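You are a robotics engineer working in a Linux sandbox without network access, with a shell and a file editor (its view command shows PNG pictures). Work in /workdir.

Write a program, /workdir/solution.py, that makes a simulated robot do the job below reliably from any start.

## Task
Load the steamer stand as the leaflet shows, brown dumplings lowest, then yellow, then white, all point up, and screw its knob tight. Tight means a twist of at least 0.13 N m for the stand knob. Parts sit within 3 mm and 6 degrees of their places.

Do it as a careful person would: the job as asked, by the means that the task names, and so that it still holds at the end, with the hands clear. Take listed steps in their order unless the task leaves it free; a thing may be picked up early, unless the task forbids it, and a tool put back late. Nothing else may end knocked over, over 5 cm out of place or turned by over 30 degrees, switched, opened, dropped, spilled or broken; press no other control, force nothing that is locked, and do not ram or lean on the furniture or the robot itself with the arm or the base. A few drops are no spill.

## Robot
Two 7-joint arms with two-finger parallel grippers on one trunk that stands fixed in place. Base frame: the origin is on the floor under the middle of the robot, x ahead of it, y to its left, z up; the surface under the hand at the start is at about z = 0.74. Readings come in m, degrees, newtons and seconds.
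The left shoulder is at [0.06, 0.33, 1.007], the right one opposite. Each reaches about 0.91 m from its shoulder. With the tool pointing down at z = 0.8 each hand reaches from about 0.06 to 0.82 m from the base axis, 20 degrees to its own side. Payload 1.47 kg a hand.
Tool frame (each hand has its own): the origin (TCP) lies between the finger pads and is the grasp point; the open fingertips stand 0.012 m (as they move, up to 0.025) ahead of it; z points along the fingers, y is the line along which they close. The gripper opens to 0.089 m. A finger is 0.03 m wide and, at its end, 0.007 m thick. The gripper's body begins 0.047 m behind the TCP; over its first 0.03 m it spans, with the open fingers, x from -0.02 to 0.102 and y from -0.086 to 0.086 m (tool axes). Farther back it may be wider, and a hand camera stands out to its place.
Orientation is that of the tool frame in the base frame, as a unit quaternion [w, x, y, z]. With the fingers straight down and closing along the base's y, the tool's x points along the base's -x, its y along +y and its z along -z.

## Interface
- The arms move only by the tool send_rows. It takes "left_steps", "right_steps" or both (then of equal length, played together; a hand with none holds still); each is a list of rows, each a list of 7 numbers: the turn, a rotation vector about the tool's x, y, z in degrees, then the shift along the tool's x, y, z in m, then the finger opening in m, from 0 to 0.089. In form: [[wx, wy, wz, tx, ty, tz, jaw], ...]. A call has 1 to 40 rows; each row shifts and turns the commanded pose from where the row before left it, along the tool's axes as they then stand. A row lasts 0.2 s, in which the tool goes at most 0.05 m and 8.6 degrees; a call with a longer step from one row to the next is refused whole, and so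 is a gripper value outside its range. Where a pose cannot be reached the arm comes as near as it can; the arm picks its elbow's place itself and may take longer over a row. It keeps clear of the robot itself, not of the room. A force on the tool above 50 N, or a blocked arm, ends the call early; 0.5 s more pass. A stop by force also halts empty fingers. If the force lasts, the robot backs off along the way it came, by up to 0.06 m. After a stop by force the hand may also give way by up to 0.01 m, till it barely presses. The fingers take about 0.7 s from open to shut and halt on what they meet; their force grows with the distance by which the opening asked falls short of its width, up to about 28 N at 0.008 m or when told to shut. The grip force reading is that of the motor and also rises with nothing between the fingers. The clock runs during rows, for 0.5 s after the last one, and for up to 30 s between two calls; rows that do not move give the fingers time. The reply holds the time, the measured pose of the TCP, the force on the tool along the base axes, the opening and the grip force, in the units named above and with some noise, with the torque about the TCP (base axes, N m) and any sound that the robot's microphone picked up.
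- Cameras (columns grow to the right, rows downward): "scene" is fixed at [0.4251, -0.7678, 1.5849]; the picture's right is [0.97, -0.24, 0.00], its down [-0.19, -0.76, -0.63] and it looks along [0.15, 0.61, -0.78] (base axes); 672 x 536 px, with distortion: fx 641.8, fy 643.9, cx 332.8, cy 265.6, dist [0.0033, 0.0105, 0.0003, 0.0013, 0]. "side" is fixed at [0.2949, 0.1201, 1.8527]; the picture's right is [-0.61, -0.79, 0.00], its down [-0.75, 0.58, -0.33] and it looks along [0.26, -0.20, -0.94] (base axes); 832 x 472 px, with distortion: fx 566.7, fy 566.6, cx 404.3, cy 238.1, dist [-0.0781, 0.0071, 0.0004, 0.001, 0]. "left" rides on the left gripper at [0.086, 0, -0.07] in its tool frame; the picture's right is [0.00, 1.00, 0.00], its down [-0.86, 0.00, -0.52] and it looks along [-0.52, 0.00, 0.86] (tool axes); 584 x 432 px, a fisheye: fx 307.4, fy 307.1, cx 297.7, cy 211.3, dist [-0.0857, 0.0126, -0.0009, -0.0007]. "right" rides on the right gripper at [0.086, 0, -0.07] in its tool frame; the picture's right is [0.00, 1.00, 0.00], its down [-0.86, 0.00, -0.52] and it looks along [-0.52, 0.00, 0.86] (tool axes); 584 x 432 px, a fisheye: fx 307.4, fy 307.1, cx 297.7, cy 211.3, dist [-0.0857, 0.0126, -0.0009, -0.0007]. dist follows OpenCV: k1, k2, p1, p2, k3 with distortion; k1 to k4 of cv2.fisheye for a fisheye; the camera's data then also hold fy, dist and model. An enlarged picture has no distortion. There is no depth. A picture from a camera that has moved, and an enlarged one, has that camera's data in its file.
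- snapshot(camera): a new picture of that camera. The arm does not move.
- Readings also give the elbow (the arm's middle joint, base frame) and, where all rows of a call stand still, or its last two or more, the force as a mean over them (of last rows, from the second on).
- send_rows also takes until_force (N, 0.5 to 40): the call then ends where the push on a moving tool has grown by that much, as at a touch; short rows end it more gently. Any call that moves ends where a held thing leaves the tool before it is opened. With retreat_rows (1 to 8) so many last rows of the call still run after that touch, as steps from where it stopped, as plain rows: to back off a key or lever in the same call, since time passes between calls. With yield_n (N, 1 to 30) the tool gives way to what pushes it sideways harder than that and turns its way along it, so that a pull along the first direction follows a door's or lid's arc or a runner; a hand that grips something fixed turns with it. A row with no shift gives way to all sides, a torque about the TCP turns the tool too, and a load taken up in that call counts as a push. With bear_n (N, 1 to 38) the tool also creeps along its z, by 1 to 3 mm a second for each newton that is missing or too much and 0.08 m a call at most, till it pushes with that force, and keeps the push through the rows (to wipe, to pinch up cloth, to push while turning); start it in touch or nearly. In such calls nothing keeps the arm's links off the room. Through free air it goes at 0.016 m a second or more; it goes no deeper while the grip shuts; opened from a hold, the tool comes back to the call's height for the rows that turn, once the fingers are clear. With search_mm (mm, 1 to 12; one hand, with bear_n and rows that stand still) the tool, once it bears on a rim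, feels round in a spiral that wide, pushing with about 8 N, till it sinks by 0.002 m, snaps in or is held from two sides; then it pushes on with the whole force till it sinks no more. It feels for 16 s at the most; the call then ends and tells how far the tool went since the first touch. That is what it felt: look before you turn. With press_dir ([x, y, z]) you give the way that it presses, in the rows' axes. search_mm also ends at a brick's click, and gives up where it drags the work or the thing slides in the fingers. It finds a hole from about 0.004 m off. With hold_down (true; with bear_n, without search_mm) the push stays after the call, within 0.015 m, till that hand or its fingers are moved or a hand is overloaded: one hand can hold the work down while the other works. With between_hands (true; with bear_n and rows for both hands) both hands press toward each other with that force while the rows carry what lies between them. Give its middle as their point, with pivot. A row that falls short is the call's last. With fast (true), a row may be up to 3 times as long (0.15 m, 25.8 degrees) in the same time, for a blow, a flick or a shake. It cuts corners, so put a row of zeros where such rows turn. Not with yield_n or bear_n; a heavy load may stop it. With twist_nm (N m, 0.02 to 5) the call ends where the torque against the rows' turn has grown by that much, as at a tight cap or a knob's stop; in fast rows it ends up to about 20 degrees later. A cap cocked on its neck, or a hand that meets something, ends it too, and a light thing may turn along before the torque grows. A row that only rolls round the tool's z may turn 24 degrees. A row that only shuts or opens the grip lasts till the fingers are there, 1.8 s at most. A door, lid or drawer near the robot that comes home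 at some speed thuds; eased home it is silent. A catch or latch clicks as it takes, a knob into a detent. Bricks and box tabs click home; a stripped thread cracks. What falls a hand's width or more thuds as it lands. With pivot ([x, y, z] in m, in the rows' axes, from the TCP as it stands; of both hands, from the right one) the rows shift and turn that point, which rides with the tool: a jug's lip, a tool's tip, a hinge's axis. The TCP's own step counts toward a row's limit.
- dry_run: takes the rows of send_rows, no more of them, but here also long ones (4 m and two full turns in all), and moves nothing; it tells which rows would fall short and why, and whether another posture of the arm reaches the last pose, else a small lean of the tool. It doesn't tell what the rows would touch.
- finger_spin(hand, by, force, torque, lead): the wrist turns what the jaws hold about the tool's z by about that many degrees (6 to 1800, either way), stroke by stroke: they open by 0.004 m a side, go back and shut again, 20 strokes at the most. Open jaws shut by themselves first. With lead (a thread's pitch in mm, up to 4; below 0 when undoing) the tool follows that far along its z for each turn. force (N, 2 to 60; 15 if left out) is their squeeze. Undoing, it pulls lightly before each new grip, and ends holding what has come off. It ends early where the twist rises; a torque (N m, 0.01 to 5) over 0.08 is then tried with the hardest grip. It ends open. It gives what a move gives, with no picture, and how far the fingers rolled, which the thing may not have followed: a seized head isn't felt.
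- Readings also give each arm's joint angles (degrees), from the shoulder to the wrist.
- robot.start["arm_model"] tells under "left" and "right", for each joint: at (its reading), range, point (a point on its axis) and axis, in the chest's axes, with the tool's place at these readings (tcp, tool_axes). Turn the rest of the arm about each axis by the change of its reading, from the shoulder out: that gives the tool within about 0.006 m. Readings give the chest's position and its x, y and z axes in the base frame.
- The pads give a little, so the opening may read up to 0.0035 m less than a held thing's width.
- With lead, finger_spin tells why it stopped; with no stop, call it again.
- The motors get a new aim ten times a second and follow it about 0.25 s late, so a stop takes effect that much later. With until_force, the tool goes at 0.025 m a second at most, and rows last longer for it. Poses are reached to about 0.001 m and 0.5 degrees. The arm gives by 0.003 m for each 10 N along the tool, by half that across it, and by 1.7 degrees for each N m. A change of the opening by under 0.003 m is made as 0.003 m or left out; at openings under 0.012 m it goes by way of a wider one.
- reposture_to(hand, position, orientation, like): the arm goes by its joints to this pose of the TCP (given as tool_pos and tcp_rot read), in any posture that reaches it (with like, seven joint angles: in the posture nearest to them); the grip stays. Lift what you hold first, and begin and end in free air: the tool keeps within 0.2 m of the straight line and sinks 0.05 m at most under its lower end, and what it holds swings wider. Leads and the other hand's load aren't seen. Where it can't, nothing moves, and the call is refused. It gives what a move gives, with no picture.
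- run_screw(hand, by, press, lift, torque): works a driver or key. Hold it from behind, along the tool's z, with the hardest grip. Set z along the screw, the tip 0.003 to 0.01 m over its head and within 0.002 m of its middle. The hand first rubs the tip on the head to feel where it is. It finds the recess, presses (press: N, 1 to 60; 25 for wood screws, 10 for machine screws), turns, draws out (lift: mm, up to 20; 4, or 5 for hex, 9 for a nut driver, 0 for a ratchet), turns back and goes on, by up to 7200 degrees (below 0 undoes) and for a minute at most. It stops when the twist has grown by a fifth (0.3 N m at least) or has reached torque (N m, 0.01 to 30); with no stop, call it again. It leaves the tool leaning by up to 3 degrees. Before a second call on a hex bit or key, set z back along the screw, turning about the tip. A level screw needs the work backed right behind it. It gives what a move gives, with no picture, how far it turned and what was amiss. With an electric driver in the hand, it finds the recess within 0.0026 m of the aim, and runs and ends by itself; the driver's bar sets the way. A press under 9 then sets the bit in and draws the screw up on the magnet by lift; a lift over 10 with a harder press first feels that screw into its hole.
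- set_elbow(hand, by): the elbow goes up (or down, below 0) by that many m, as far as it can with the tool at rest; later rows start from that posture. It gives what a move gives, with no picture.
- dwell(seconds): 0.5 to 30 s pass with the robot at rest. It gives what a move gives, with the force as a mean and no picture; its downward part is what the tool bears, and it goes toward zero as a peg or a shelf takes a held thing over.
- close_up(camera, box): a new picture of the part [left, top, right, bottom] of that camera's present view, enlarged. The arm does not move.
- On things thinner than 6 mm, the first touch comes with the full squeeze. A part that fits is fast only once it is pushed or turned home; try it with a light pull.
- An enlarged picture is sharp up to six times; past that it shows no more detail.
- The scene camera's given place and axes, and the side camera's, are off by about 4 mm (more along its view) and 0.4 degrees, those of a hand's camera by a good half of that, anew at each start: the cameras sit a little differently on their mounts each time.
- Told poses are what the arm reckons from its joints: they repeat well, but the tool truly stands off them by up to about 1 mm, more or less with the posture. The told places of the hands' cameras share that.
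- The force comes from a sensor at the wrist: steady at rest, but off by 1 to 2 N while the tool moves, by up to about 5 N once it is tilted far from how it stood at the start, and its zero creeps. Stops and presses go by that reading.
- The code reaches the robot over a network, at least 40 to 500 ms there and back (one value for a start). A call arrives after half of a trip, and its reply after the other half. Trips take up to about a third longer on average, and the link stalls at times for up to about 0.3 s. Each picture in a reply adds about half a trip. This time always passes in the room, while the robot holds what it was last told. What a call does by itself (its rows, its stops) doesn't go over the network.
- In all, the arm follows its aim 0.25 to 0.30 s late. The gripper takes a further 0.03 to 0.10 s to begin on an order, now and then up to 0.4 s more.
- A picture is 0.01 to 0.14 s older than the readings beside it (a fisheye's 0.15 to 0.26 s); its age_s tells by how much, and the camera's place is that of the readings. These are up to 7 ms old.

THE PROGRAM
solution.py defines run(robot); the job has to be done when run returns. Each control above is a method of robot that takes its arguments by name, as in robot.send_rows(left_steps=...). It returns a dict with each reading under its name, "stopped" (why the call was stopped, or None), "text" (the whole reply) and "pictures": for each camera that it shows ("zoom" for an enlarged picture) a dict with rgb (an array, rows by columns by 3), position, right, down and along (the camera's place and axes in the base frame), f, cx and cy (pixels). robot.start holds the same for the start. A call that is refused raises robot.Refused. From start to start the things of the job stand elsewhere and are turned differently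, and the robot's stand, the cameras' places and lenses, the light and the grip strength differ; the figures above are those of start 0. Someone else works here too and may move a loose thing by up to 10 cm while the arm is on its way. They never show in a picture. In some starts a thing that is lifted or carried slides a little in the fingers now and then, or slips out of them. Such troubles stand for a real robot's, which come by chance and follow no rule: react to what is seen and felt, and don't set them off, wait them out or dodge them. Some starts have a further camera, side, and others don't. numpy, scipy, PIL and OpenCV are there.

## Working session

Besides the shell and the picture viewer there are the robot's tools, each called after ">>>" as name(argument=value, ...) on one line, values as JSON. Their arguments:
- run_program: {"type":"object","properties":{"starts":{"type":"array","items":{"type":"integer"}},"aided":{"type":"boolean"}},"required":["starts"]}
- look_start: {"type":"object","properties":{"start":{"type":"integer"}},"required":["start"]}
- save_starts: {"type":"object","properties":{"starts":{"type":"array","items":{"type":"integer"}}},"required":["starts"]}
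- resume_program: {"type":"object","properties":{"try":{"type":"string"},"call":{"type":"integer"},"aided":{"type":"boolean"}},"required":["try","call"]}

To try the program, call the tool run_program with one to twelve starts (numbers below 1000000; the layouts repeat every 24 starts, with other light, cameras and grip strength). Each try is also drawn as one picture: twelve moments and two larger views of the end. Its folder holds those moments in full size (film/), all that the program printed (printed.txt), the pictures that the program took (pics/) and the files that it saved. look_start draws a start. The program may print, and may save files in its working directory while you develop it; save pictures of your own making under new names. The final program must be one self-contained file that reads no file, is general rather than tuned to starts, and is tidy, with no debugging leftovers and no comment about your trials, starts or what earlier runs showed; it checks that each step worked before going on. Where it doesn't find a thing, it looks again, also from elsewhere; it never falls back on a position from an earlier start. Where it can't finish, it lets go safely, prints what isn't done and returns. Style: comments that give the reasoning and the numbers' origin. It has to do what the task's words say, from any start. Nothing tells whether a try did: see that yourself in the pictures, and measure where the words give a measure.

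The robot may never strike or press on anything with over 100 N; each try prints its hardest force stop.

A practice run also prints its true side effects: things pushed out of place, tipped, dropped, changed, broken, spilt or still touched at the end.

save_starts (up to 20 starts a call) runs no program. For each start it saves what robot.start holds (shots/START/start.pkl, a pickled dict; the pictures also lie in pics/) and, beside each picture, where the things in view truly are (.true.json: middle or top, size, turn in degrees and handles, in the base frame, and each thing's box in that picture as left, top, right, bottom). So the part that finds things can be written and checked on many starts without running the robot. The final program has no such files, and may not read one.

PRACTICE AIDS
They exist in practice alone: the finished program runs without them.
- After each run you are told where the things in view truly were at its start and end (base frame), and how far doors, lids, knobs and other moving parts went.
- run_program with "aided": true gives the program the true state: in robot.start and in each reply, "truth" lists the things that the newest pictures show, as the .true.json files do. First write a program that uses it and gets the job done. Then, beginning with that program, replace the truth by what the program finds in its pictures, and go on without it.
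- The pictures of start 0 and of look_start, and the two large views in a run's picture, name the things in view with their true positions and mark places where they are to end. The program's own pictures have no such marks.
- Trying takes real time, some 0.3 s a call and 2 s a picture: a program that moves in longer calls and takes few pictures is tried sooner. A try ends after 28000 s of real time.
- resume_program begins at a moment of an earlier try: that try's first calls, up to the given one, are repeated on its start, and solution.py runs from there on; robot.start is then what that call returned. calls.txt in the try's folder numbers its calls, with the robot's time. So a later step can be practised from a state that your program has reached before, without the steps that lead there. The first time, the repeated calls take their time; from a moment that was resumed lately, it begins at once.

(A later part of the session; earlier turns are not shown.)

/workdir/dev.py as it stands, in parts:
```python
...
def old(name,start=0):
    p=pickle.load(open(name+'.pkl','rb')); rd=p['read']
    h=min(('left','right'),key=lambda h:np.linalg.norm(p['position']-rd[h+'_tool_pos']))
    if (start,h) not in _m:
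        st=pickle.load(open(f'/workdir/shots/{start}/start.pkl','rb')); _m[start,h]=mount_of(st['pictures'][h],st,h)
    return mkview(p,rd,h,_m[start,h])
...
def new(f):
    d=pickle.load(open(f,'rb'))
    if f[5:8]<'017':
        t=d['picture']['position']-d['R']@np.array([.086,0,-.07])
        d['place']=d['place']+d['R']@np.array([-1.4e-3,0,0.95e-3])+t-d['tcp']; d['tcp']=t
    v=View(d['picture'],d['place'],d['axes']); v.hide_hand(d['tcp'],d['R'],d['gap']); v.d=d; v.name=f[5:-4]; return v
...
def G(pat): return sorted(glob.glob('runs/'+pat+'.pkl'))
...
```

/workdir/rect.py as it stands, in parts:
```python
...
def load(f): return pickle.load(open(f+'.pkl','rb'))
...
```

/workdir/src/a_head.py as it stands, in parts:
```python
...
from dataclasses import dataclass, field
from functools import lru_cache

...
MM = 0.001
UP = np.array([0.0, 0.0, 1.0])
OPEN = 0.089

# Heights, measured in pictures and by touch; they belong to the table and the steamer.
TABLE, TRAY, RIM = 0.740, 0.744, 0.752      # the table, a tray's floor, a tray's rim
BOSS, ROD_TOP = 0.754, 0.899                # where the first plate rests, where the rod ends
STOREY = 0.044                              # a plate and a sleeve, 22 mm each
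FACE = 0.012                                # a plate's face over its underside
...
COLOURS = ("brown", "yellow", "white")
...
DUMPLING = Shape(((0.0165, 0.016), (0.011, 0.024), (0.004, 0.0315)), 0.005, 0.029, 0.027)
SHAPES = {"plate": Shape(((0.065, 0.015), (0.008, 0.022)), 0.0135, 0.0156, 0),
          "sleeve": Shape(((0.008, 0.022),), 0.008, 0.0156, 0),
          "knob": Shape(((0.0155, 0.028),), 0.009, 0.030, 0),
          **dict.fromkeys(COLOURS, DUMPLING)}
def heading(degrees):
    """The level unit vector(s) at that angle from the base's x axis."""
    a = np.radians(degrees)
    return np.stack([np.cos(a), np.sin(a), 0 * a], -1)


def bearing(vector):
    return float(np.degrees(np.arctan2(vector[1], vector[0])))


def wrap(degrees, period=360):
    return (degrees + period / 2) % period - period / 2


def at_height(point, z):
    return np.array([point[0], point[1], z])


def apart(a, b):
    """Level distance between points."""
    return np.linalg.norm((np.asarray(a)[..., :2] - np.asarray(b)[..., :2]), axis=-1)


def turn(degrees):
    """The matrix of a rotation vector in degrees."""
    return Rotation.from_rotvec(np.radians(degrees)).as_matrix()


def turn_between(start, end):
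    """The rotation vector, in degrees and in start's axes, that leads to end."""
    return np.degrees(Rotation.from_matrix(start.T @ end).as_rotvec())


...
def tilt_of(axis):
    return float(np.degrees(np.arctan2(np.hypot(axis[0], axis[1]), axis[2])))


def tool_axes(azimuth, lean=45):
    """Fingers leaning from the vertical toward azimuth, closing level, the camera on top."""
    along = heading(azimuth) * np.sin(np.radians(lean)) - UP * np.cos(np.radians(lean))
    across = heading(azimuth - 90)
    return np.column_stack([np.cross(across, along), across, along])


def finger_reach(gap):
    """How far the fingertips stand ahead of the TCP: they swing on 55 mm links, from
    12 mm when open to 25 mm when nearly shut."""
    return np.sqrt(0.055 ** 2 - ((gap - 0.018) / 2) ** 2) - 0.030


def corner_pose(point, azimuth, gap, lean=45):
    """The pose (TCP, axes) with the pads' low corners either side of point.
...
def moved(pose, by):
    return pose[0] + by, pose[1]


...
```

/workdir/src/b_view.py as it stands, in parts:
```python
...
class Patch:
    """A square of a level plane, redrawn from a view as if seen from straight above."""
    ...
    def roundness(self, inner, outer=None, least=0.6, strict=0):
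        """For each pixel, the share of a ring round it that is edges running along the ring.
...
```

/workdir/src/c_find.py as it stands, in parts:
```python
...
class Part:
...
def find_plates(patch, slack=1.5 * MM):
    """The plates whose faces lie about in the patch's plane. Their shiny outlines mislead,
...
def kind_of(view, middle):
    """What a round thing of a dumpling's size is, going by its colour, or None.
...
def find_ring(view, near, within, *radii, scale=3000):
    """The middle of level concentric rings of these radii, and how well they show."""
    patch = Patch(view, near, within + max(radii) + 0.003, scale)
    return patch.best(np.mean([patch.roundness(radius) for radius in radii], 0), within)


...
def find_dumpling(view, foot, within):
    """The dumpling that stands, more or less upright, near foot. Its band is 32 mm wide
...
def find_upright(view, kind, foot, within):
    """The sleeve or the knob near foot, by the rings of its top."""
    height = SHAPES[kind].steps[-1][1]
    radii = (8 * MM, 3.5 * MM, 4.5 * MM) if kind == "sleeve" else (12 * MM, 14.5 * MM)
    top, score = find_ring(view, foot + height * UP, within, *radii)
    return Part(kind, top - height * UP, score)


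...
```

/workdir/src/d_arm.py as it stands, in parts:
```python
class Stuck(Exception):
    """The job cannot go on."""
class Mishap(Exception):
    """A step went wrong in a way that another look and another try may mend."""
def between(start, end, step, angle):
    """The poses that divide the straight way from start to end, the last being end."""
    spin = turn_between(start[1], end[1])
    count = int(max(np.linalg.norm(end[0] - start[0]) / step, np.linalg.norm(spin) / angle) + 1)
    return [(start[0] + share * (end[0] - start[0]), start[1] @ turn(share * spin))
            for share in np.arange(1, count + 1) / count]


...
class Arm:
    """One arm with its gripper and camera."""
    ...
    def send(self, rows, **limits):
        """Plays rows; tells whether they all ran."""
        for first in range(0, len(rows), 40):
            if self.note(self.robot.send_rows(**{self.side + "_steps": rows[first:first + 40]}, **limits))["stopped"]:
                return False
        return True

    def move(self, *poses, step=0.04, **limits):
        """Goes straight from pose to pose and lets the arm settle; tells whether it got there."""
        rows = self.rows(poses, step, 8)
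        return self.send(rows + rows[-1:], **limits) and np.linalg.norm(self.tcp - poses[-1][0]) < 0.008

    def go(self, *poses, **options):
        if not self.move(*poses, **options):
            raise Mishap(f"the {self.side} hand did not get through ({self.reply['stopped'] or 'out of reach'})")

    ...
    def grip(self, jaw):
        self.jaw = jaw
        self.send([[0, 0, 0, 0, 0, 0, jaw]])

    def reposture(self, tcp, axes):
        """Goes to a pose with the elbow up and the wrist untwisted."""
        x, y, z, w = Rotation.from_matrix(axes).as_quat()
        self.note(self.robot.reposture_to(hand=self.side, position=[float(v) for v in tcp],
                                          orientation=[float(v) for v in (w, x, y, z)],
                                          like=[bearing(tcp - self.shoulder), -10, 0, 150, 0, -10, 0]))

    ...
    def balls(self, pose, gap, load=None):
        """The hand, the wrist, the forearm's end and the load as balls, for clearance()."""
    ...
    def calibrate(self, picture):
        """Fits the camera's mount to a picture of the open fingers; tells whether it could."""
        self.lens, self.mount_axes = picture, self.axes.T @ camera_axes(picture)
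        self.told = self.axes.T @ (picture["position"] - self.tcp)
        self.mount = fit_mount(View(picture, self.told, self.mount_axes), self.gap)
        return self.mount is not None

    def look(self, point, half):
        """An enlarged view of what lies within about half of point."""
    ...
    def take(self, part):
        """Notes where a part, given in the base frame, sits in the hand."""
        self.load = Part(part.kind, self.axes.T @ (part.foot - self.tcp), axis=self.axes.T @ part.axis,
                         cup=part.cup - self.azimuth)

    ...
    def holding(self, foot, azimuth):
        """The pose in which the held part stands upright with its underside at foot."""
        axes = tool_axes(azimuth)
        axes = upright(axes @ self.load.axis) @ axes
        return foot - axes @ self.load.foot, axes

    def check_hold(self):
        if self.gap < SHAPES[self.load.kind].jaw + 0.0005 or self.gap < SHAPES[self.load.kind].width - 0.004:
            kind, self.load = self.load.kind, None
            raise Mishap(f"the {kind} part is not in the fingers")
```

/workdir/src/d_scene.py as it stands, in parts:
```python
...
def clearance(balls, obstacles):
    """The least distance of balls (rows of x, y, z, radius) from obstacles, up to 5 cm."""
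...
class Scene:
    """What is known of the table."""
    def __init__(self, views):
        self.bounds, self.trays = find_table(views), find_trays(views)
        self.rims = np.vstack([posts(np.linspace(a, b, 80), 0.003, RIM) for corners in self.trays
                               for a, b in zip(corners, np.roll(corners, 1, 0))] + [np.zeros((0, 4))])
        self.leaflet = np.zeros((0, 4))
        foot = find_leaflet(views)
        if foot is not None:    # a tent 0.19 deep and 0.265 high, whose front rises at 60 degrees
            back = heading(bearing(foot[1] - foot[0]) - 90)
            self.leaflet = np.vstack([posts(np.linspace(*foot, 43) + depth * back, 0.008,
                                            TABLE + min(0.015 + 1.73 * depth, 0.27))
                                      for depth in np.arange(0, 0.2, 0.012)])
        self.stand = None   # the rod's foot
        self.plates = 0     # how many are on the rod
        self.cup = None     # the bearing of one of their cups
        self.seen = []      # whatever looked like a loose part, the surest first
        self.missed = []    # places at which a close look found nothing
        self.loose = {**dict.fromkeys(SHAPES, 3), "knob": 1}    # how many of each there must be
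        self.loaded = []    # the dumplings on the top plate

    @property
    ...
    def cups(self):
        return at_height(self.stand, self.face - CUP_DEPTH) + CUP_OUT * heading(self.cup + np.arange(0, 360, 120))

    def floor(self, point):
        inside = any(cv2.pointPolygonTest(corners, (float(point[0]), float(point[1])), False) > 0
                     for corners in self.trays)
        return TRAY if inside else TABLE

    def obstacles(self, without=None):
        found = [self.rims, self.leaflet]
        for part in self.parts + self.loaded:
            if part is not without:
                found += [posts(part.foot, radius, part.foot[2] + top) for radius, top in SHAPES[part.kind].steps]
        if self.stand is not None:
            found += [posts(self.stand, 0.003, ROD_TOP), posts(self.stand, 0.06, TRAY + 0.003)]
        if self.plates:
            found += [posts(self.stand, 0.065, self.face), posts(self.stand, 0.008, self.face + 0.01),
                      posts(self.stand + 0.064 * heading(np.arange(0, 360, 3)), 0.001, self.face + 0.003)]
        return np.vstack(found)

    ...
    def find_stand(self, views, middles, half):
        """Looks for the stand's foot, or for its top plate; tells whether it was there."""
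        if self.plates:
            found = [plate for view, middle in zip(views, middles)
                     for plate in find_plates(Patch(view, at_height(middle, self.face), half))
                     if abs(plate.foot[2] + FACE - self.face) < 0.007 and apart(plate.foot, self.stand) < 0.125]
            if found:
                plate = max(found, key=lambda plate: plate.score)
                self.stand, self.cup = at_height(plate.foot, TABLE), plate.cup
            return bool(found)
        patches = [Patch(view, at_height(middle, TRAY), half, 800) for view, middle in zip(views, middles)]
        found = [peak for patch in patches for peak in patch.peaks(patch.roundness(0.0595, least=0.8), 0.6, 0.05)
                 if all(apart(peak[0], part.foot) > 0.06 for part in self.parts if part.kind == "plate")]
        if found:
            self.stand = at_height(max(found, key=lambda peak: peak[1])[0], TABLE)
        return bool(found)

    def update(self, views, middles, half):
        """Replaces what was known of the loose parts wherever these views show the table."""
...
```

```bash
cd /workdir && python3 - <<'E'
s=open('src/d_scene.py').read()
s=s.replace("        self.loaded = []    # the dumplings on the top plate\n","        self.filled = []    # which cups of the top plate hold a dumpling\n")
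s=s.replace("        for part in self.parts + self.loaded:\n","        for part in self.parts + [Part(\"white\", self.cups()[k]) for k in self.filled]:\n")
s=s.replace("self.stand, self.cup = at_height(plate.foot, TABLE), plate.cup\n","self.stand = at_height(plate.foot, TABLE)\n                self.cup += wrap(plate.cup - self.cup, 120)\n")
open('src/d_scene.py','w').write(s)
s=open('src/c_find.py').read()
s=s.replace('''    return patch.best(np.mean([patch.roundness(radius) for radius in radii], 0), within)''','''    return patch.best(np.mean([patch.roundness(radius, strict=0.3) for radius in radii], 0), within)''')
open('src/c_find.py','w').write(s)
E
cat > src/e_job.py <<'E'


class Job:
    def __init__(self, robot):
        self.robot = robot
        self.arms = self.left, self.right = Arm(robot, "left"), Arm(robot, "right")
        self.busy = None    # the arm that is not parked
        self.scene = None

    # Getting about

    def travel(self, arm, goal, margin=0.012):
        """Goes up, across and down to a pose, at the least height that clears everything,
        if need be by way of a point nearer the robot. A load is carried low."""
        obstacles = self.scene.obstacles() if self.scene else np.zeros((0, 4))
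        lowest = min(arm.tcp[2], goal[0][2]) if arm.load else max(arm.tcp[2], goal[0][2])
        middle = between(arm.pose, goal, 9, 360)[0]
        middle = ((arm.tcp + goal[0]) / 2, arm.axes @ turn(turn_between(arm.axes, goal[1]) / 2))
        for z in np.arange(lowest, 1.15, 0.015):
            for back in (0, 0.05, 0.1, 0.15):
                way = [arm.pose, moved(middle, (-back, 0, 0)), goal]
                way = [(at_height(tcp, z), axes) for tcp, axes in (way if back else way[::2])]
                poses = way[:1] + [pose for a, b in zip(way, way[1:]) for pose in between(a, b, 0.015, 5)]
                strain = max(1, arm.strain(way[0]), arm.strain(way[-1]))
                if all(arm.strain(pose) <= strain and
                       clearance(arm.balls(pose, max(arm.gap, arm.jaw), arm.load), obstacles) > margin for pose in poses):
                    return arm.go(*way, goal)
        raise Mishap(f"the {arm.side} hand finds no free way")

    def parked(self, arm):
        side = np.sign(arm.shoulder[1])
        return np.array([0.48, 0.48 * side, 1.02]), tool_axes(20 * side, 35)

    def use(self, arm):
        """Only one arm is over the table's middle at a time."""
        if self.busy not in (None, arm):
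            self.travel(self.busy, self.parked(self.busy))
        self.busy = arm

    def best_way(self, ways, floor, room, without=None):
        """Of (arm, pose, gap, cost, answer), the answer whose pose is the least strained and
        the nearest to having that much room from all that stands higher than floor."""
        obstacles = self.scene.obstacles(without)
        obstacles = obstacles[obstacles[:, 3] > floor + 0.0005]
        best = (np.inf, None)
        for arm, pose, gap, cost, answer in ways:
            swing = wrap(bearing(pose[1][:, 1]) + 90 - bearing(pose[0] - arm.shoulder))
            cost += (swing / 60) ** 2 + 2 * arm.strain(pose) ** 2
            if arm.strain(pose) < 1 and cost < best[0]:
                free = min(clearance(arm.balls(pose, gap), obstacles),
                           clearance(arm.balls(moved(pose, 0.045 * UP), gap + 0.01), obstacles) - self.aside)
                cost += 6 * max(0, 1 - free / room) ** 2
                if free > -0.001 and cost < best[0]:
                    best = (cost, answer)
        return best

    # Looking

    def survey(self):
        """Looks down on the whole table with each empty hand."""
        views, middles = [], []
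        for arm, rows in ((self.left, (0.49, 0.70)), (self.right, (0.48, 0.59, 0.70))):
            if arm.load:
                continue
            self.use(arm)
            side, axes = np.sign(arm.shoulder[1]), tool_axes(0, 30)
            arm.jaw = OPEN if arm.tcp[2] > 0.95 else arm.jaw
            for x, y in [(x, 0.36) for x in rows] + [(x, 0.12) for x in rows[::-1]]:
                self.travel(arm, (np.array([x - 0.04, y * side, 1.01]), axes))
                if arm.gap < 0.08:
                    arm.jaw = OPEN
                    arm.go(arm.pose)
                if arm.mount is None and not arm.calibrate(self.robot.snapshot(camera=arm.side)["pictures"][arm.side]):
                    continue
                middles.append(np.array([x + 0.08, y * side, TRAY]))
                views.append(arm.look(middles[-1], 0.18))
        self.scene = self.scene or Scene(views)
        if not self.scene.find_stand(views, middles, 0.24) and self.scene.stand is None:
            raise Mishap("the stand is not in sight")
        self.scene.update(views, middles, 0.24)

    def see_stack(self, arm):
        """Finds the top plate from close by; gives the view."""
        scene = self.scene
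        middle = at_height(scene.stand, scene.face)
        view = arm.look(middle - 0.02 * heading(arm.azimuth), 0.1)
        if not scene.find_stand([view], [middle], 0.09):
            raise Mishap("the top plate is not where it was")
        return view

    def see_load(self, arm, view=None):
        """Measures how the held part sits in the fingers."""
        arm.check_hold()
        held = arm.held()
        view = view or arm.look(held.foot + 0.015 * UP, held.radius + 0.012)
        if held.kind == "plate":
            seen = next(iter(find_plates(Patch(view, held.foot + FACE * UP, 0.07, 2500))), None)
        elif held.kind in COLOURS:
            seen = find_dumpling(view, held.foot, 0.008)
        else:
            seen = find_upright(view, held.kind, held.foot, 0.008)
        self.log_load(arm, held, seen)
        if seen and seen.score > 0.25:
            seen.kind = held.kind
            arm.take(seen)

    # Picking up

    def grip_pose(self, part, azimuth, lean):
        shape = SHAPES[part.kind]
        short = 0.002 if shape is DUMPLING else 0    # leaves more room between the fingers and the rod
        return corner_pose(part.foot + shape.grip * UP - short * heading(azimuth), azimuth, shape.width, lean)

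    def plan_grip(self, part):
        """The cost of picking a part up, and the best (arm, azimuth, lean)."""
        ways = []
        for arm in self.arms:
            to_stand = bearing(self.scene.stand - arm.shoulder)
            for lean, swing in product((45, 60), sorted(range(-90, 91, 10), key=abs)):
                azimuth = bearing(part.foot - arm.shoulder) + swing
                cost = 2 * (lean != 45) + 6 * ((arm is self.left) != (part.kind == "plate"))
                if part.kind == "plate":    # it has to be turned to the stand's cups, too
                    cost += (wrap(azimuth + self.scene.cup - part.cup - to_stand, 120) / 60) ** 2
                ways.append((arm, self.grip_pose(part, azimuth, lean), SHAPES[part.kind].width + 0.015, cost,
                             (arm, azimuth, lean)))
        self.aside = 0.012
        return self.best_way(ways, part.foot[2] + 0.002, 0.008, part)

    def examine(self, arm, part):
        """Finds a part again from just above it, or gives None."""
        view = arm.look(part.foot + 0.01 * UP, part.radius + 0.035)
        if part.kind == "plate":
            seen = next(iter(find_plates(Patch(view, part.foot + FACE * UP, 0.09, 2000))), None)
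            return seen if seen and apart(seen.foot, part.foot) < 0.02 else None
        if part.kind in COLOURS:
            seen = find_dumpling(view, part.foot, 0.015)
            self.log("examine", part, seen)
            return seen if seen.kind == part.kind and (seen.score > 0.45 or seen.clear > 1.25) else None
        seen = find_upright(view, part.kind, part.foot, 0.018)
        self.log("examine", part, seen, kind_of(view, seen.foot + 0.02 * UP))
        return seen if seen.score > (0.4 if part.kind == "sleeve" else 0.15) else None

    def fetch(self, kind):
        """Gives an arm that holds a part of that kind."""
        scene, shape = self.scene, SHAPES[kind]
        for arm in self.arms:
            if arm.load:
                self.use(arm)
                return arm
        plans = [(*self.plan_grip(part), part) for part in scene.parts if part.kind == kind]
        cost, way, part = min(plans, key=lambda plan: plan[0] + 10 * max(0, 0.45 - plan[2].score), default=(0, None, None))
        if way is None:
            raise Mishap(f"no {kind} part is in sight and in reach")
        arm, azimuth, lean = way
        self.log("fetch", part, cost, arm.side, azimuth, lean)
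        self.use(arm)
        arm.jaw = shape.width + 0.025
        self.travel(arm, moved(self.grip_pose(part, azimuth, lean), 0.045 * UP), margin=0.008)
        seen = self.examine(arm, part)
        if seen is None:
            scene.missed.append(part.foot)
            raise Mishap(f"the {kind} part is not where it was seen")
        part.foot, part.cup = at_height(seen.foot, scene.floor(seen.foot)), seen.cup
        pose = self.grip_pose(part, azimuth, lean)
        arm.jaw = shape.width + 0.015
        arm.go((at_height(pose[0], arm.tcp[2]), pose[1]), moved(pose, 0.035 * UP))
        arm.go(pose, step=0.005, until_force=4)
        arm.grip(shape.jaw)
        self.log("gripped", arm.tcp - pose[0], arm.gap, arm.squeeze)
        arm.take(part)
        arm.check_hold()
        scene.seen.remove(part)
        scene.loose[kind] -= 1
        arm.go(moved(pose, 0.045 * UP), step=0.015)
        return arm

    # Putting in place

    def let_go(self, arm, opening):
        arm.grip(SHAPES[arm.load.kind].width + opening)
        arm.load = None

    def thread(self, arm, azimuth, seat):
        """Lowers the held part over the rod till its underside is at the height seat."""
        scene = self.scene
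        short = (arm.load.radius + 0.018) * heading(azimuth())    # so that the rod shows beyond it
        for attempt in range(4):
            self.travel(arm, arm.holding(at_height(scene.stand, ROD_TOP + 0.014) - short, azimuth()))
            self.see_load(arm)
            top = at_height(scene.stand, ROD_TOP)
            top, score = find_ring(arm.look(top, 0.02), top, 0.006, 2 * MM, 3 * MM, scale=7000)
            self.log("rod", top - scene.stand, score)
            if score < 0.3:
                raise Mishap("the rod is not where it was")
            scene.stand = at_height(top, TABLE)
            over = arm.holding(top + 0.006 * UP, azimuth())
            arm.go((at_height(over[0], arm.tcp[2]), over[1]), step=0.02)
            arm.go(over, step=0.005)
            self.log("over", arm.tcp - over[0], turn_between(over[1], arm.axes))
            arm.move(moved(arm.pose, (seat - 0.006 - arm.held().foot[2]) * UP), step=0.005, until_force=8)
            arm.check_hold()
            self.log("seat", arm.held().foot[2] - seat, arm.force)
            if abs(arm.held().foot[2] - seat) < 0.0045:
                self.let_go(arm, 0.01)
                arm.go(moved(arm.pose, 0.01 * UP - 0.03 * arm.axes[:, 2]), step=0.015)
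                return
            arm.go(moved(over, 0.008 * UP), step=0.01)
        raise Mishap(f"the {arm.load.kind} does not go down the rod")

    def add_plate(self):
        scene = self.scene
        if not scene.plates:    # one cup toward the right shoulder puts all three in that hand's reach
            scene.cup = bearing(self.right.shoulder - scene.stand)
        arm = self.fetch("plate")
        straight = bearing(scene.stand - arm.shoulder)
        azimuth = straight + wrap(scene.cup - arm.load.cup - straight, 120)
        self.thread(arm, lambda: azimuth + wrap(scene.cup - arm.load.cup - azimuth, 120), BOSS + STOREY * scene.plates)
        scene.plates, scene.filled = scene.plates + 1, []

    def cup_pose(self, arm, cup, azimuth):
        """The pose for a held dumpling over a cup: as low as the fingers can go."""
        pose = arm.holding(self.scene.cups()[cup] + MM * UP, azimuth)
        lowest = arm.balls(pose, arm.gap)[:, 2].min()
        return moved(pose, max(0, self.scene.face + 0.0012 - lowest) * UP)

    def add_dumpling(self, colour):
        scene = self.scene
        arm = self.fetch(colour)
        cup = max(set(range(3)) - set(scene.filled), key=lambda k: apart(scene.cups()[k], arm.shoulder))
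        straight = bearing(scene.cups()[cup] - arm.shoulder)
        self.aside = 0
        cost, azimuth = self.best_way([(arm, self.cup_pose(arm, cup, straight + swing), 0.036, 0, straight + swing)
                                       for swing in sorted(range(-90, 91, 5), key=abs)], scene.face, 0.0045)
        if azimuth is None:
            raise Mishap("a cup is out of reach")
        self.log("cup", cost, azimuth - straight, wrap(bearing(scene.stand - scene.cups()[cup]) - azimuth))
        before = moved(self.cup_pose(arm, cup, azimuth), 0.04 * UP - 0.05 * heading(azimuth))
        self.travel(arm, before)
        arm.check_hold()
        self.see_load(arm, self.see_stack(arm))
        pose = self.cup_pose(arm, cup, azimuth)
        above = moved(pose, 0.03 * UP)
        arm.go(moved(above, -0.04 * heading(azimuth)), above, step=0.02)
        arm.move(pose, step=0.004, until_force=3)
        self.log("down", arm.tcp - pose[0], arm.reply["stopped"], arm.gap)
        arm.check_hold()
        self.let_go(arm, 0.007)
        scene.filled.append(cup)
        arm.go(above, before, step=0.02)
        view = self.see_stack(arm)
        for k in scene.filled:
            self.log("placed", find_dumpling(view, scene.cups()[k], 0.012), scene.cups()[k])

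    def add_sleeve(self):
        scene = self.scene
        arm = self.fetch("sleeve")
        self.thread(arm, lambda: bearing(scene.stand - arm.shoulder), scene.face + 0.010)

    def add_knob(self):
        arm = self.fetch("knob")
        self.thread(arm, lambda: bearing(self.scene.stand - arm.shoulder), ROD_TOP - 0.008)

    def tighten(self):
        scene = self.scene
        arm = min(self.arms, key=lambda arm: apart(arm.shoulder, scene.stand))
        self.use(arm)
        azimuth = bearing(scene.stand - arm.shoulder)
        arm.jaw = 0.06
        self.travel(arm, corner_pose(at_height(scene.stand, 0.94), azimuth, 0.03))
        foot = at_height(scene.stand, ROD_TOP - 0.008)
        knob = find_upright(arm.look(foot + 0.02 * UP, 0.035), "knob", foot, 0.01)
        self.log("knob", knob, scene.stand)
        arm.jaw = 0.044
        tcp = knob.foot + 0.024 * UP
        arm.go(moved(arm.pose, 0.03 * UP))
        arm.go((tcp + 0.05 * UP, tool_axes(azimuth, 0)))
        arm.go((tcp, arm.axes), step=0.01)

        def roll(degrees, rate, lead=0, **limits):
            count = int(abs(degrees) / rate) + 1
            return arm.send([[0, 0, float(degrees / count), 0, 0, float(lead / count), arm.jaw]] * count, **limits)

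        def press(depth):
            arm.send([[0, 0, 0, 0, 0, depth / 2, arm.jaw]] * 2 + [[0, 0, 0, 0, 0, 0, arm.jaw]] * 2)

        for stroke in range(14):
            roll(-140 - arm.joints[6], 23)
            arm.go((tcp, arm.axes))
            idle = arm.torque[2]
            arm.grip(0)
            press(0.003)
            start = arm.joints[6]
            free = roll(140 - start, 20, 0.0008, twist_nm=0.08)
            tcp = tcp - (arm.joints[6] - start) / 360 * MM * UP
            self.log("stroke", arm.joints, arm.gap, arm.force, arm.torque, idle, arm.reply["stopped"])
            if not free:
                press(0.010)
                twists = []
                while arm.joints[6] < 165 and np.mean(twists[-2:] or [0]) < 0.22:
                    arm.send([[0, 0, 2, 0, 0, 0, 0]] * 2 + [[0] * 7] * 2)
                    twists.append(arm.torque[2] - idle)
                self.log("twists", twists, arm.force)
                press(-0.007)
            press(-0.003)
            arm.grip(0.044)
            if not free and np.mean(twists[-2:] or [0]) >= 0.22:
                arm.go(moved(arm.pose, 0.06 * UP))
                return
        raise Stuck("the knob does not come tight")

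    def attempt(self, step, *arguments):
        for attempt in range(6):
            try:
                if attempt or not self.scene:
                    self.survey()
                return step(*arguments)
            except Mishap as why:
                print("Trying again:", why)
                self.on_mishap()
                if self.scene:
                    for kind in SHAPES:
                        self.scene.loose[kind] = self.left_of[kind] - sum(bool(arm.load and arm.load.kind == kind) for arm in self.arms)
        raise Stuck("too many tries")

    def run(self):
        for arm in self.arms:
            arm.calibrate(self.robot.start["pictures"][arm.side])
        for arm in self.arms:
            arm.move((at_height(arm.tcp, max(arm.tcp[2], 1.05)), arm.axes))
            arm.reposture(*self.parked(arm))
        self.left_of = {**dict.fromkeys(SHAPES, 3), "knob": 1}
        for colour in COLOURS:
            self.attempt(self.add_plate)
            self.left_of["plate"] -= 1
            for _ in range(3):
                self.attempt(self.add_dumpling, colour)
                self.left_of[colour] -= 1
            self.attempt(self.add_sleeve)
            self.left_of["sleeve"] -= 1
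        self.attempt(self.add_knob)
        self.left_of["knob"] -= 1
        self.attempt(self.tighten)
        self.use(None)


def run(robot):
    try:
        Job(robot).run()
    except Stuck as why:
        print("Not done:", why)
E
sed -i 's/^from functools import lru_cache/from functools import lru_cache\nfrom itertools import product/' src/a_head.py
cat > exp/log.py <<'E'

import pickle as _pk, sys as _sys, time as _tm
_N=[0]; _TAG=['']; _TR=[[]]; _F=open('log.txt','w'); _C=[0,0.0]
def _fmt(x):
    if isinstance(x,Part): return '<%s %s s%.2f tilt%.1f%s%s>'%(x.kind,_fmt(x.foot),x.score,tilt_of(x.axis),' cup%.1f'%x.cup if x.kind=='plate' else '',' c%.2f'%x.clear if hasattr(x,'clear') else '')
    if isinstance(x,(np.ndarray,list,tuple)): return '['+' '.join(_fmt(v) for v in x)+']'
    if isinstance(x,(float,np.floating)): return '%.4f'%x if abs(x)<2 else '%.1f'%x
    return str(x)[:90]
def _log(*a):
    _F.write('%d %.0fs v%d '%(_C[0],_C[1],_N[0])+' '.join(_fmt(x) for x in a)+'\n'); _F.flush()
def _near(P):
    T=[t for t in _TR[0] if apart(t['centre'],P)<.03 and 'stand'!=t['name'][-5:]]
    return min(T,key=lambda t:np.linalg.norm(np.array(t['centre'])-P)) if T else None
def _jlog(self,*a):
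    ex=[]
    for x in a:
        if isinstance(x,Part) and a[0] in('examine','placed','load','knob'):
            c=x.foot+x.axis*SHAPES[x.kind or 'white'].steps[-1][1]/2; t=_near(c)
            ex=['| truth',t['name'],np.round((c-t['centre'])*1e3,1).tolist().__str__(),'tilt',t['tilt']] if t else []
    _log(*a,*ex)
Job.log=_jlog
Job.log_load=lambda self,arm,held,seen:_jlog(self,'load',arm.gap,arm.squeeze,held,seen or held, seen is not None)
_look=Arm.look
def _logged(self,point,half):
    v=_look(self,point,half); _N[0]+=1
    tag=_TAG[0] or _sys._getframe(1).f_code.co_name
    rd={k:x for k,x in self.reply.items() if k not in('pictures','text','truth')}
    _pk.dump(dict(picture=v.picture,place=v.place,axes=v.axes,tcp=self.tcp,R=self.axes,gap=self.gap,read=rd,truth=_TR[0],point=point,half=half,side=self.side,mount=self.mount,load=self.load and dict(vars(self.load))),open('v%03d_%s.pkl'%(_N[0],tag),'wb'))
    return v
Arm.look=_logged
class _Spy:
    def __init__(s,r): s.r=r; s.start=r.start; s.Refused=r.Refused
    def __getattr__(s,n):
        def f(**k):
            r=getattr(s.r,n)(**k); _C[0]+=1; _C[1]=r.get('time_s',_C[1])
            if n in('close_up','snapshot'): _TR[0]=r.get('truth',[])
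            if r.get('stopped') and 'as much as was asked' not in r['stopped']: _log('STOPPED',r['stopped'][:90],r['stopped'][90:180])
            for key in r:
                if 'sound' in key or 'heard' in key or 'short' in key: _log('KEY',key,r[key])
            return r
        return f
def _mis(self):
    _log('MISHAP',_sys.exc_info()[1],[a.reply['text'][-300:].replace('\n',';') for a in self.arms if 0])
Job.on_mishap=_mis
_run=run
def run(robot):
    try: _run(_Spy(robot))
    finally: _log('END cpu %.0f'%_tm.process_time())
E
cat > build.sh <<'E'
#!/bin/sh
cd /workdir; cat src/a_head.py src/b_view.py src/c_find.py src/d_scene.py src/d_arm.py src/e_job.py > solution.py
[ "$1" = dev ] && cat exp/log.py >> solution.py
[ -n "$2" ] && cat $2 >> solution.py
python3 -m pyflakes solution.py 2>/dev/null; python3 -c "import ast;ast.parse(open('solution.py').read())"; wc -l solution.py
E
chmod +x build.sh; ./build.sh dev
cat > t8.py <<'E'
from dev import *
rng=np.random.default_rng(0)
for f in G('01[56]*/v01[4-8]*'):
    v=new(f); P=v.d['point']; T=[t for t in v.d['truth'] if apart(t['centre'],P)<.01]
    c=np.array([*T[0]['centre'][:2],T[0]['foot_top_z'][0]]) if T else at_height(P,TRAY)
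    g=c+np.r_[rng.uniform(-.008,.008,2),0]
    p=find_upright(v,'sleeve',g,.018) if 'sleeve' in f else find_dumpling(v,g,.015)
    print(v.name,p.kind,bool(T),((p.foot-c)*1e3).round(1),'%.2f tilt %.1f c %.2f'%(p.score,tilt_of(p.axis),getattr(p,'clear',0)))
for n in 'd00_h d01_h d02_h d10_h d20_h d21_h d00_z d01_z d20_z d22_z'.split():
    v=old('runs/007_start0/'+n); az=bearing(v.R[:,1])+90; c=v.t+v.R@[-.015,0,finger_reach(.029)]+.002*heading(az)-.004*UP
    if n[-1]=='z': c[2]=.766+.044*int(n[1])-.0095
    p=find_dumpling(v,c,.008); print(n,p.kind,((p.foot-c)*1e3).round(1),'%.2f tilt %.1f c %.2f'%(p.score,tilt_of(p.axis),p.clear))
for n,z in (('007_start0/knob',.744),('011_start0/k0',.744),('011_start0/k1',.904),('011_start0/k2',.891)):
    v=old('runs/'+n); c=np.array([.641,-.452,z] if z<.8 else [.645,-.067,z]); p=find_upright(v,'knob',c,.015); print(n,((p.foot-c)*1e3).round(1),p.score,kind_of(v,p.foot+.02*UP))
for n in 'sl0_b sl1_b sl2_w'.split():
    v=old('runs/007_start0/'+n); c=np.array([.645,-.067,.904]); p=find_upright(v,'sleeve',c,.008); print(n,((p.foot-c)*1e3).round(1),p.score)
for n in 'p0_w p1_w p2_w'.split():
    v=old('runs/007_start0/'+n); c=np.array([.645,-.067,.904]); p=find_plates(Patch(v,c+FACE*UP,.07,2500))[0]; print(n,((p.foot-c)*1e3).round(1),p.score,tilt_of(p.axis),p.cup)
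E
python3 t8.py
```

```text
1164 solution.py
015_start4/v014_brown brown True [ 0.3 -0.3  0. ] 0.72 tilt 0.6 c 1.71
015_start4/v015_brown brown True [ 0.2 -0.2  0. ] 0.64 tilt 0.8 c 1.56
015_start4/v016_yellow yellow True [ 0.2 -0.4  0. ] 0.87 tilt 0.1 c 1.67
015_start4/v017_white white True [-0.  -0.1  0. ] 0.90 tilt 0.3 c 1.64
015_start4/v018_sleeve sleeve True [ 0.6 -0.1 -0. ] 0.82 tilt 0.0 c 0.00
016_start0/v014_brown brown True [ 0.2 -0.4  0. ] 0.24 tilt 1.4 c 1.59
016_start0/v015_brown brown True [ 0.3 -0.3  0. ] 0.42 tilt 0.3 c 1.46
016_start0/v016_yellow yellow True [ 0.5 -0.4  0. ] 0.74 tilt 1.0 c 1.68
016_start0/v017_white white True [-0.3 -0.1  0. ] 0.85 tilt 0.7 c 1.58
016_start0/v018_sleeve sleeve True [-0.2  0.  -0. ] 0.86 tilt 0.0 c 0.00
016_start26/v014_brown brown True [-0.5 -0.1  0. ] 0.33 tilt 1.0 c 1.69
016_start26/v015_brown brown True [-1.   0.8  0. ] 0.62 tilt 0.2 c 1.77
016_start26/v016_yellow yellow True [-0.3  0.5  0. ] 0.85 tilt 1.5 c 1.66
016_start26/v017_white white True [-0.4 -0.7  0. ] 0.87 tilt 1.5 c 1.73
016_start26/v018_sleeve sleeve True [-1.   0.3 -0. ] 0.92 tilt 0.0 c 0.00
016_start3/v014_brown brown True [ 0.2 -0.   0. ] 0.31 tilt 0.7 c 1.53
016_start3/v015_brown brown True [-1.2  0.4  0. ] 0.64 tilt 0.8 c 1.60
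016_start3/v016_yellow yellow True [-1.1 -0.3  0. ] 0.86 tilt 0.2 c 1.67
016_start3/v017_white white True [-0.3 -0.   0. ] 0.88 tilt 0.3 c 1.69
016_start3/v018_sleeve sleeve True [-0.5  0.2 -0. ] 0.87 tilt 0.0 c 0.00
016_start32/v014_brown brown True [-0.1 -0.9  0. ] 0.33 tilt 0.4 c 1.63
016_start32/v015_brown brown True [ 0.  -0.2  0. ] 0.74 tilt 0.9 c 1.54
016_start32/v016_yellow yellow True [ 0.1 -0.6  0. ] 0.90 tilt 0.7 c 1.55
016_start32/v017_white white True [ 0.  -0.4  0. ] 0.91 tilt 0.1 c 1.60
016_start32/v018_sleeve sleeve True [-0.2 -1.1  0. ] 0.78 tilt 0.0 c 0.00
016_start33/v014_brown None False [  8.1 -16.5   1.1] 0.11 tilt 26.6 c 1.95
016_start33/v015_brown brown True [-0.1 -1.2  0. ] 0.75 tilt 0.7 c 1.66
016_start33/v016_yellow yellow True [ 0.3 -0.   0. ] 0.88 tilt 0.6 c 1.83
016_start33/v017_white white True [ 0.3 -1.7  0. ] 0.90 tilt 0.4 c 1.64
016_start33/v018_sleeve sleeve True [-1.2 -0.6  0. ] 0.77 tilt 0.0 c 0.00
016_start35/v014_brown brown True [ 2.9 -1.5  0. ] 0.40 tilt 2.5 c 1.68
016_start35/v015_brown brown True [-0.2 -0.2  0. ] 0.75 tilt 0.5 c 1.56
016_start35/v016_yellow yellow True [ 2. -1.  0.] 0.72 tilt 0.9 c 1.67
016_start35/v017_white white True [ 0.5 -0.2  0. ] 0.88 tilt 0.5 c 1.65
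016_start35/v018_sleeve sleeve True [ 1.  -0.9  0. ] 0.84 tilt 0.0 c 0.00
016_start37/v014_brown brown True [ 0.3 -0.3  0. ] 0.67 tilt 0.5 c 1.63
016_start37/v015_brown brown True [ 0.8 -0.5  0. ] 0.69 tilt 0.7 c 1.61
016_start37/v016_yellow yellow True [ 0.1 -0.5  0. ] 0.84 tilt 0.5 c 1.74
016_start37/v017_white white True [ 0.2 -0.6  0. ] 0.90 tilt 1.2 c 1.77
016_start37/v018_sleeve sleeve True [-0.2  0.6 -0. ] 0.86 tilt 0.0 c 0.00
016_start38/v014_brown brown False [  0.7 -11.5   0.8] 0.17 tilt 23.7 c 1.41
016_start38/v015_brown brown True [-0.7  1.8  0. ] 0.65 tilt 0.6 c 1.43
016_start38/v016_yellow yellow True [0.  0.8 0. ] 0.86 tilt 0.2 c 1.36
016_start38/v017_white white True [0.  1.6 0. ] 0.89 tilt 1.5 c 1.58
016_start38/v018_sleeve sleeve True [-0.3  0.8 -0. ] 0.92 tilt 0.0 c 0.00
016_start5/v014_brown brown True [-0.5 -1.2  0. ] 0.76 tilt 0.1 c 1.46
016_start5/v015_brown brown True [-0.8 -0.6  0. ] 0.72 tilt 1.2 c 1.58
016_start5/v016_yellow yellow True [-1.1 -0.3  0. ] 0.87 tilt 0.9 c 1.56
016_start5/v017_white white True [-0.2 -0.1  0. ] 0.92 tilt 0.8 c 1.51
016_start5/v018_sleeve sleeve True [-0.1 -0.1  0. ] 0.68 tilt 0.0 c 0.00
016_start6/v014_brown brown True [-0.1  0.7  0. ] 0.76 tilt 0.6 c 1.48
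016_start6/v015_brown brown True [0.2 0.3 0. ] 0.78 tilt 0.4 c 1.61
016_start6/v016_yellow yellow True [ 0.1 -0.6  0. ] 0.88 tilt 0.8 c 1.68
016_start6/v017_white white True [-1.   1.5  0. ] 0.91 tilt 0.7 c 1.43
016_start6/v018_sleeve sleeve True [ 0.7 -0.5 -0. ] 0.75 tilt 0.0 c 0.00
d00_h brown [ 1.8 -0.   0. ] 0.45 tilt 3.7 c 1.41
d01_h brown [-0.1 -2.2  0. ] 0.50 tilt 3.8 c 1.40
d02_h brown [ 1.8 -1.4  0. ] 0.56 tilt 3.1 c 1.37
d10_h yellow [ 1.4 -0.9  0. ] 0.44 tilt 2.8 c 1.60
d20_h knob [-0.9  0.1  0. ] 0.36 tilt 1.9 c 1.55
d21_h knob [ 5.8 -2.1  0.1] 0.37 tilt 9.6 c 1.41
d00_z brown [-0.4 -0.9  0. ] 0.43 tilt 0.7 c 1.44
d01_z brown [2.9 3.2 1. ] 0.35 tilt 25.2 c 1.15
d20_z white [ 0.2 -1.4  0. ] 0.46 tilt 1.8 c 1.68
d22_z white [-2.4 -0.8  0. ] 0.33 tilt 0.6 c 1.77
007_start0/knob [ 0.4 -0.4  0. ] 0.38276714 knob
011_start0/k0 [ 0.3 -0.2  0. ] 0.504358 knob
011_start0/k1 [ 0.5  0.3 -0. ] 0.35615265 knob
011_start0/k2 [0.2 0.2 0. ] 0.5080154 knob
sl0_b [-0.7 -0.6 -0. ] 0.35220957
sl1_b [ 0.8 -0.3 -0. ] 0.3709534
sl2_w [ 0.4 -0.5  0. ] 0.45158947
p0_w [ 0.2  0.5 -0.1] 0.9166666666666666 0.23826286165259922 84.24427383424931
p1_w [ 0.4 -0.9 -0.4] 0.9166666666666666 0.27970649792768076 84.27271194851123
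p2_w [ 0.4 -1.4 -0.4] 0.9166666666666666 0.44816484908241855 84.33382711544785
```

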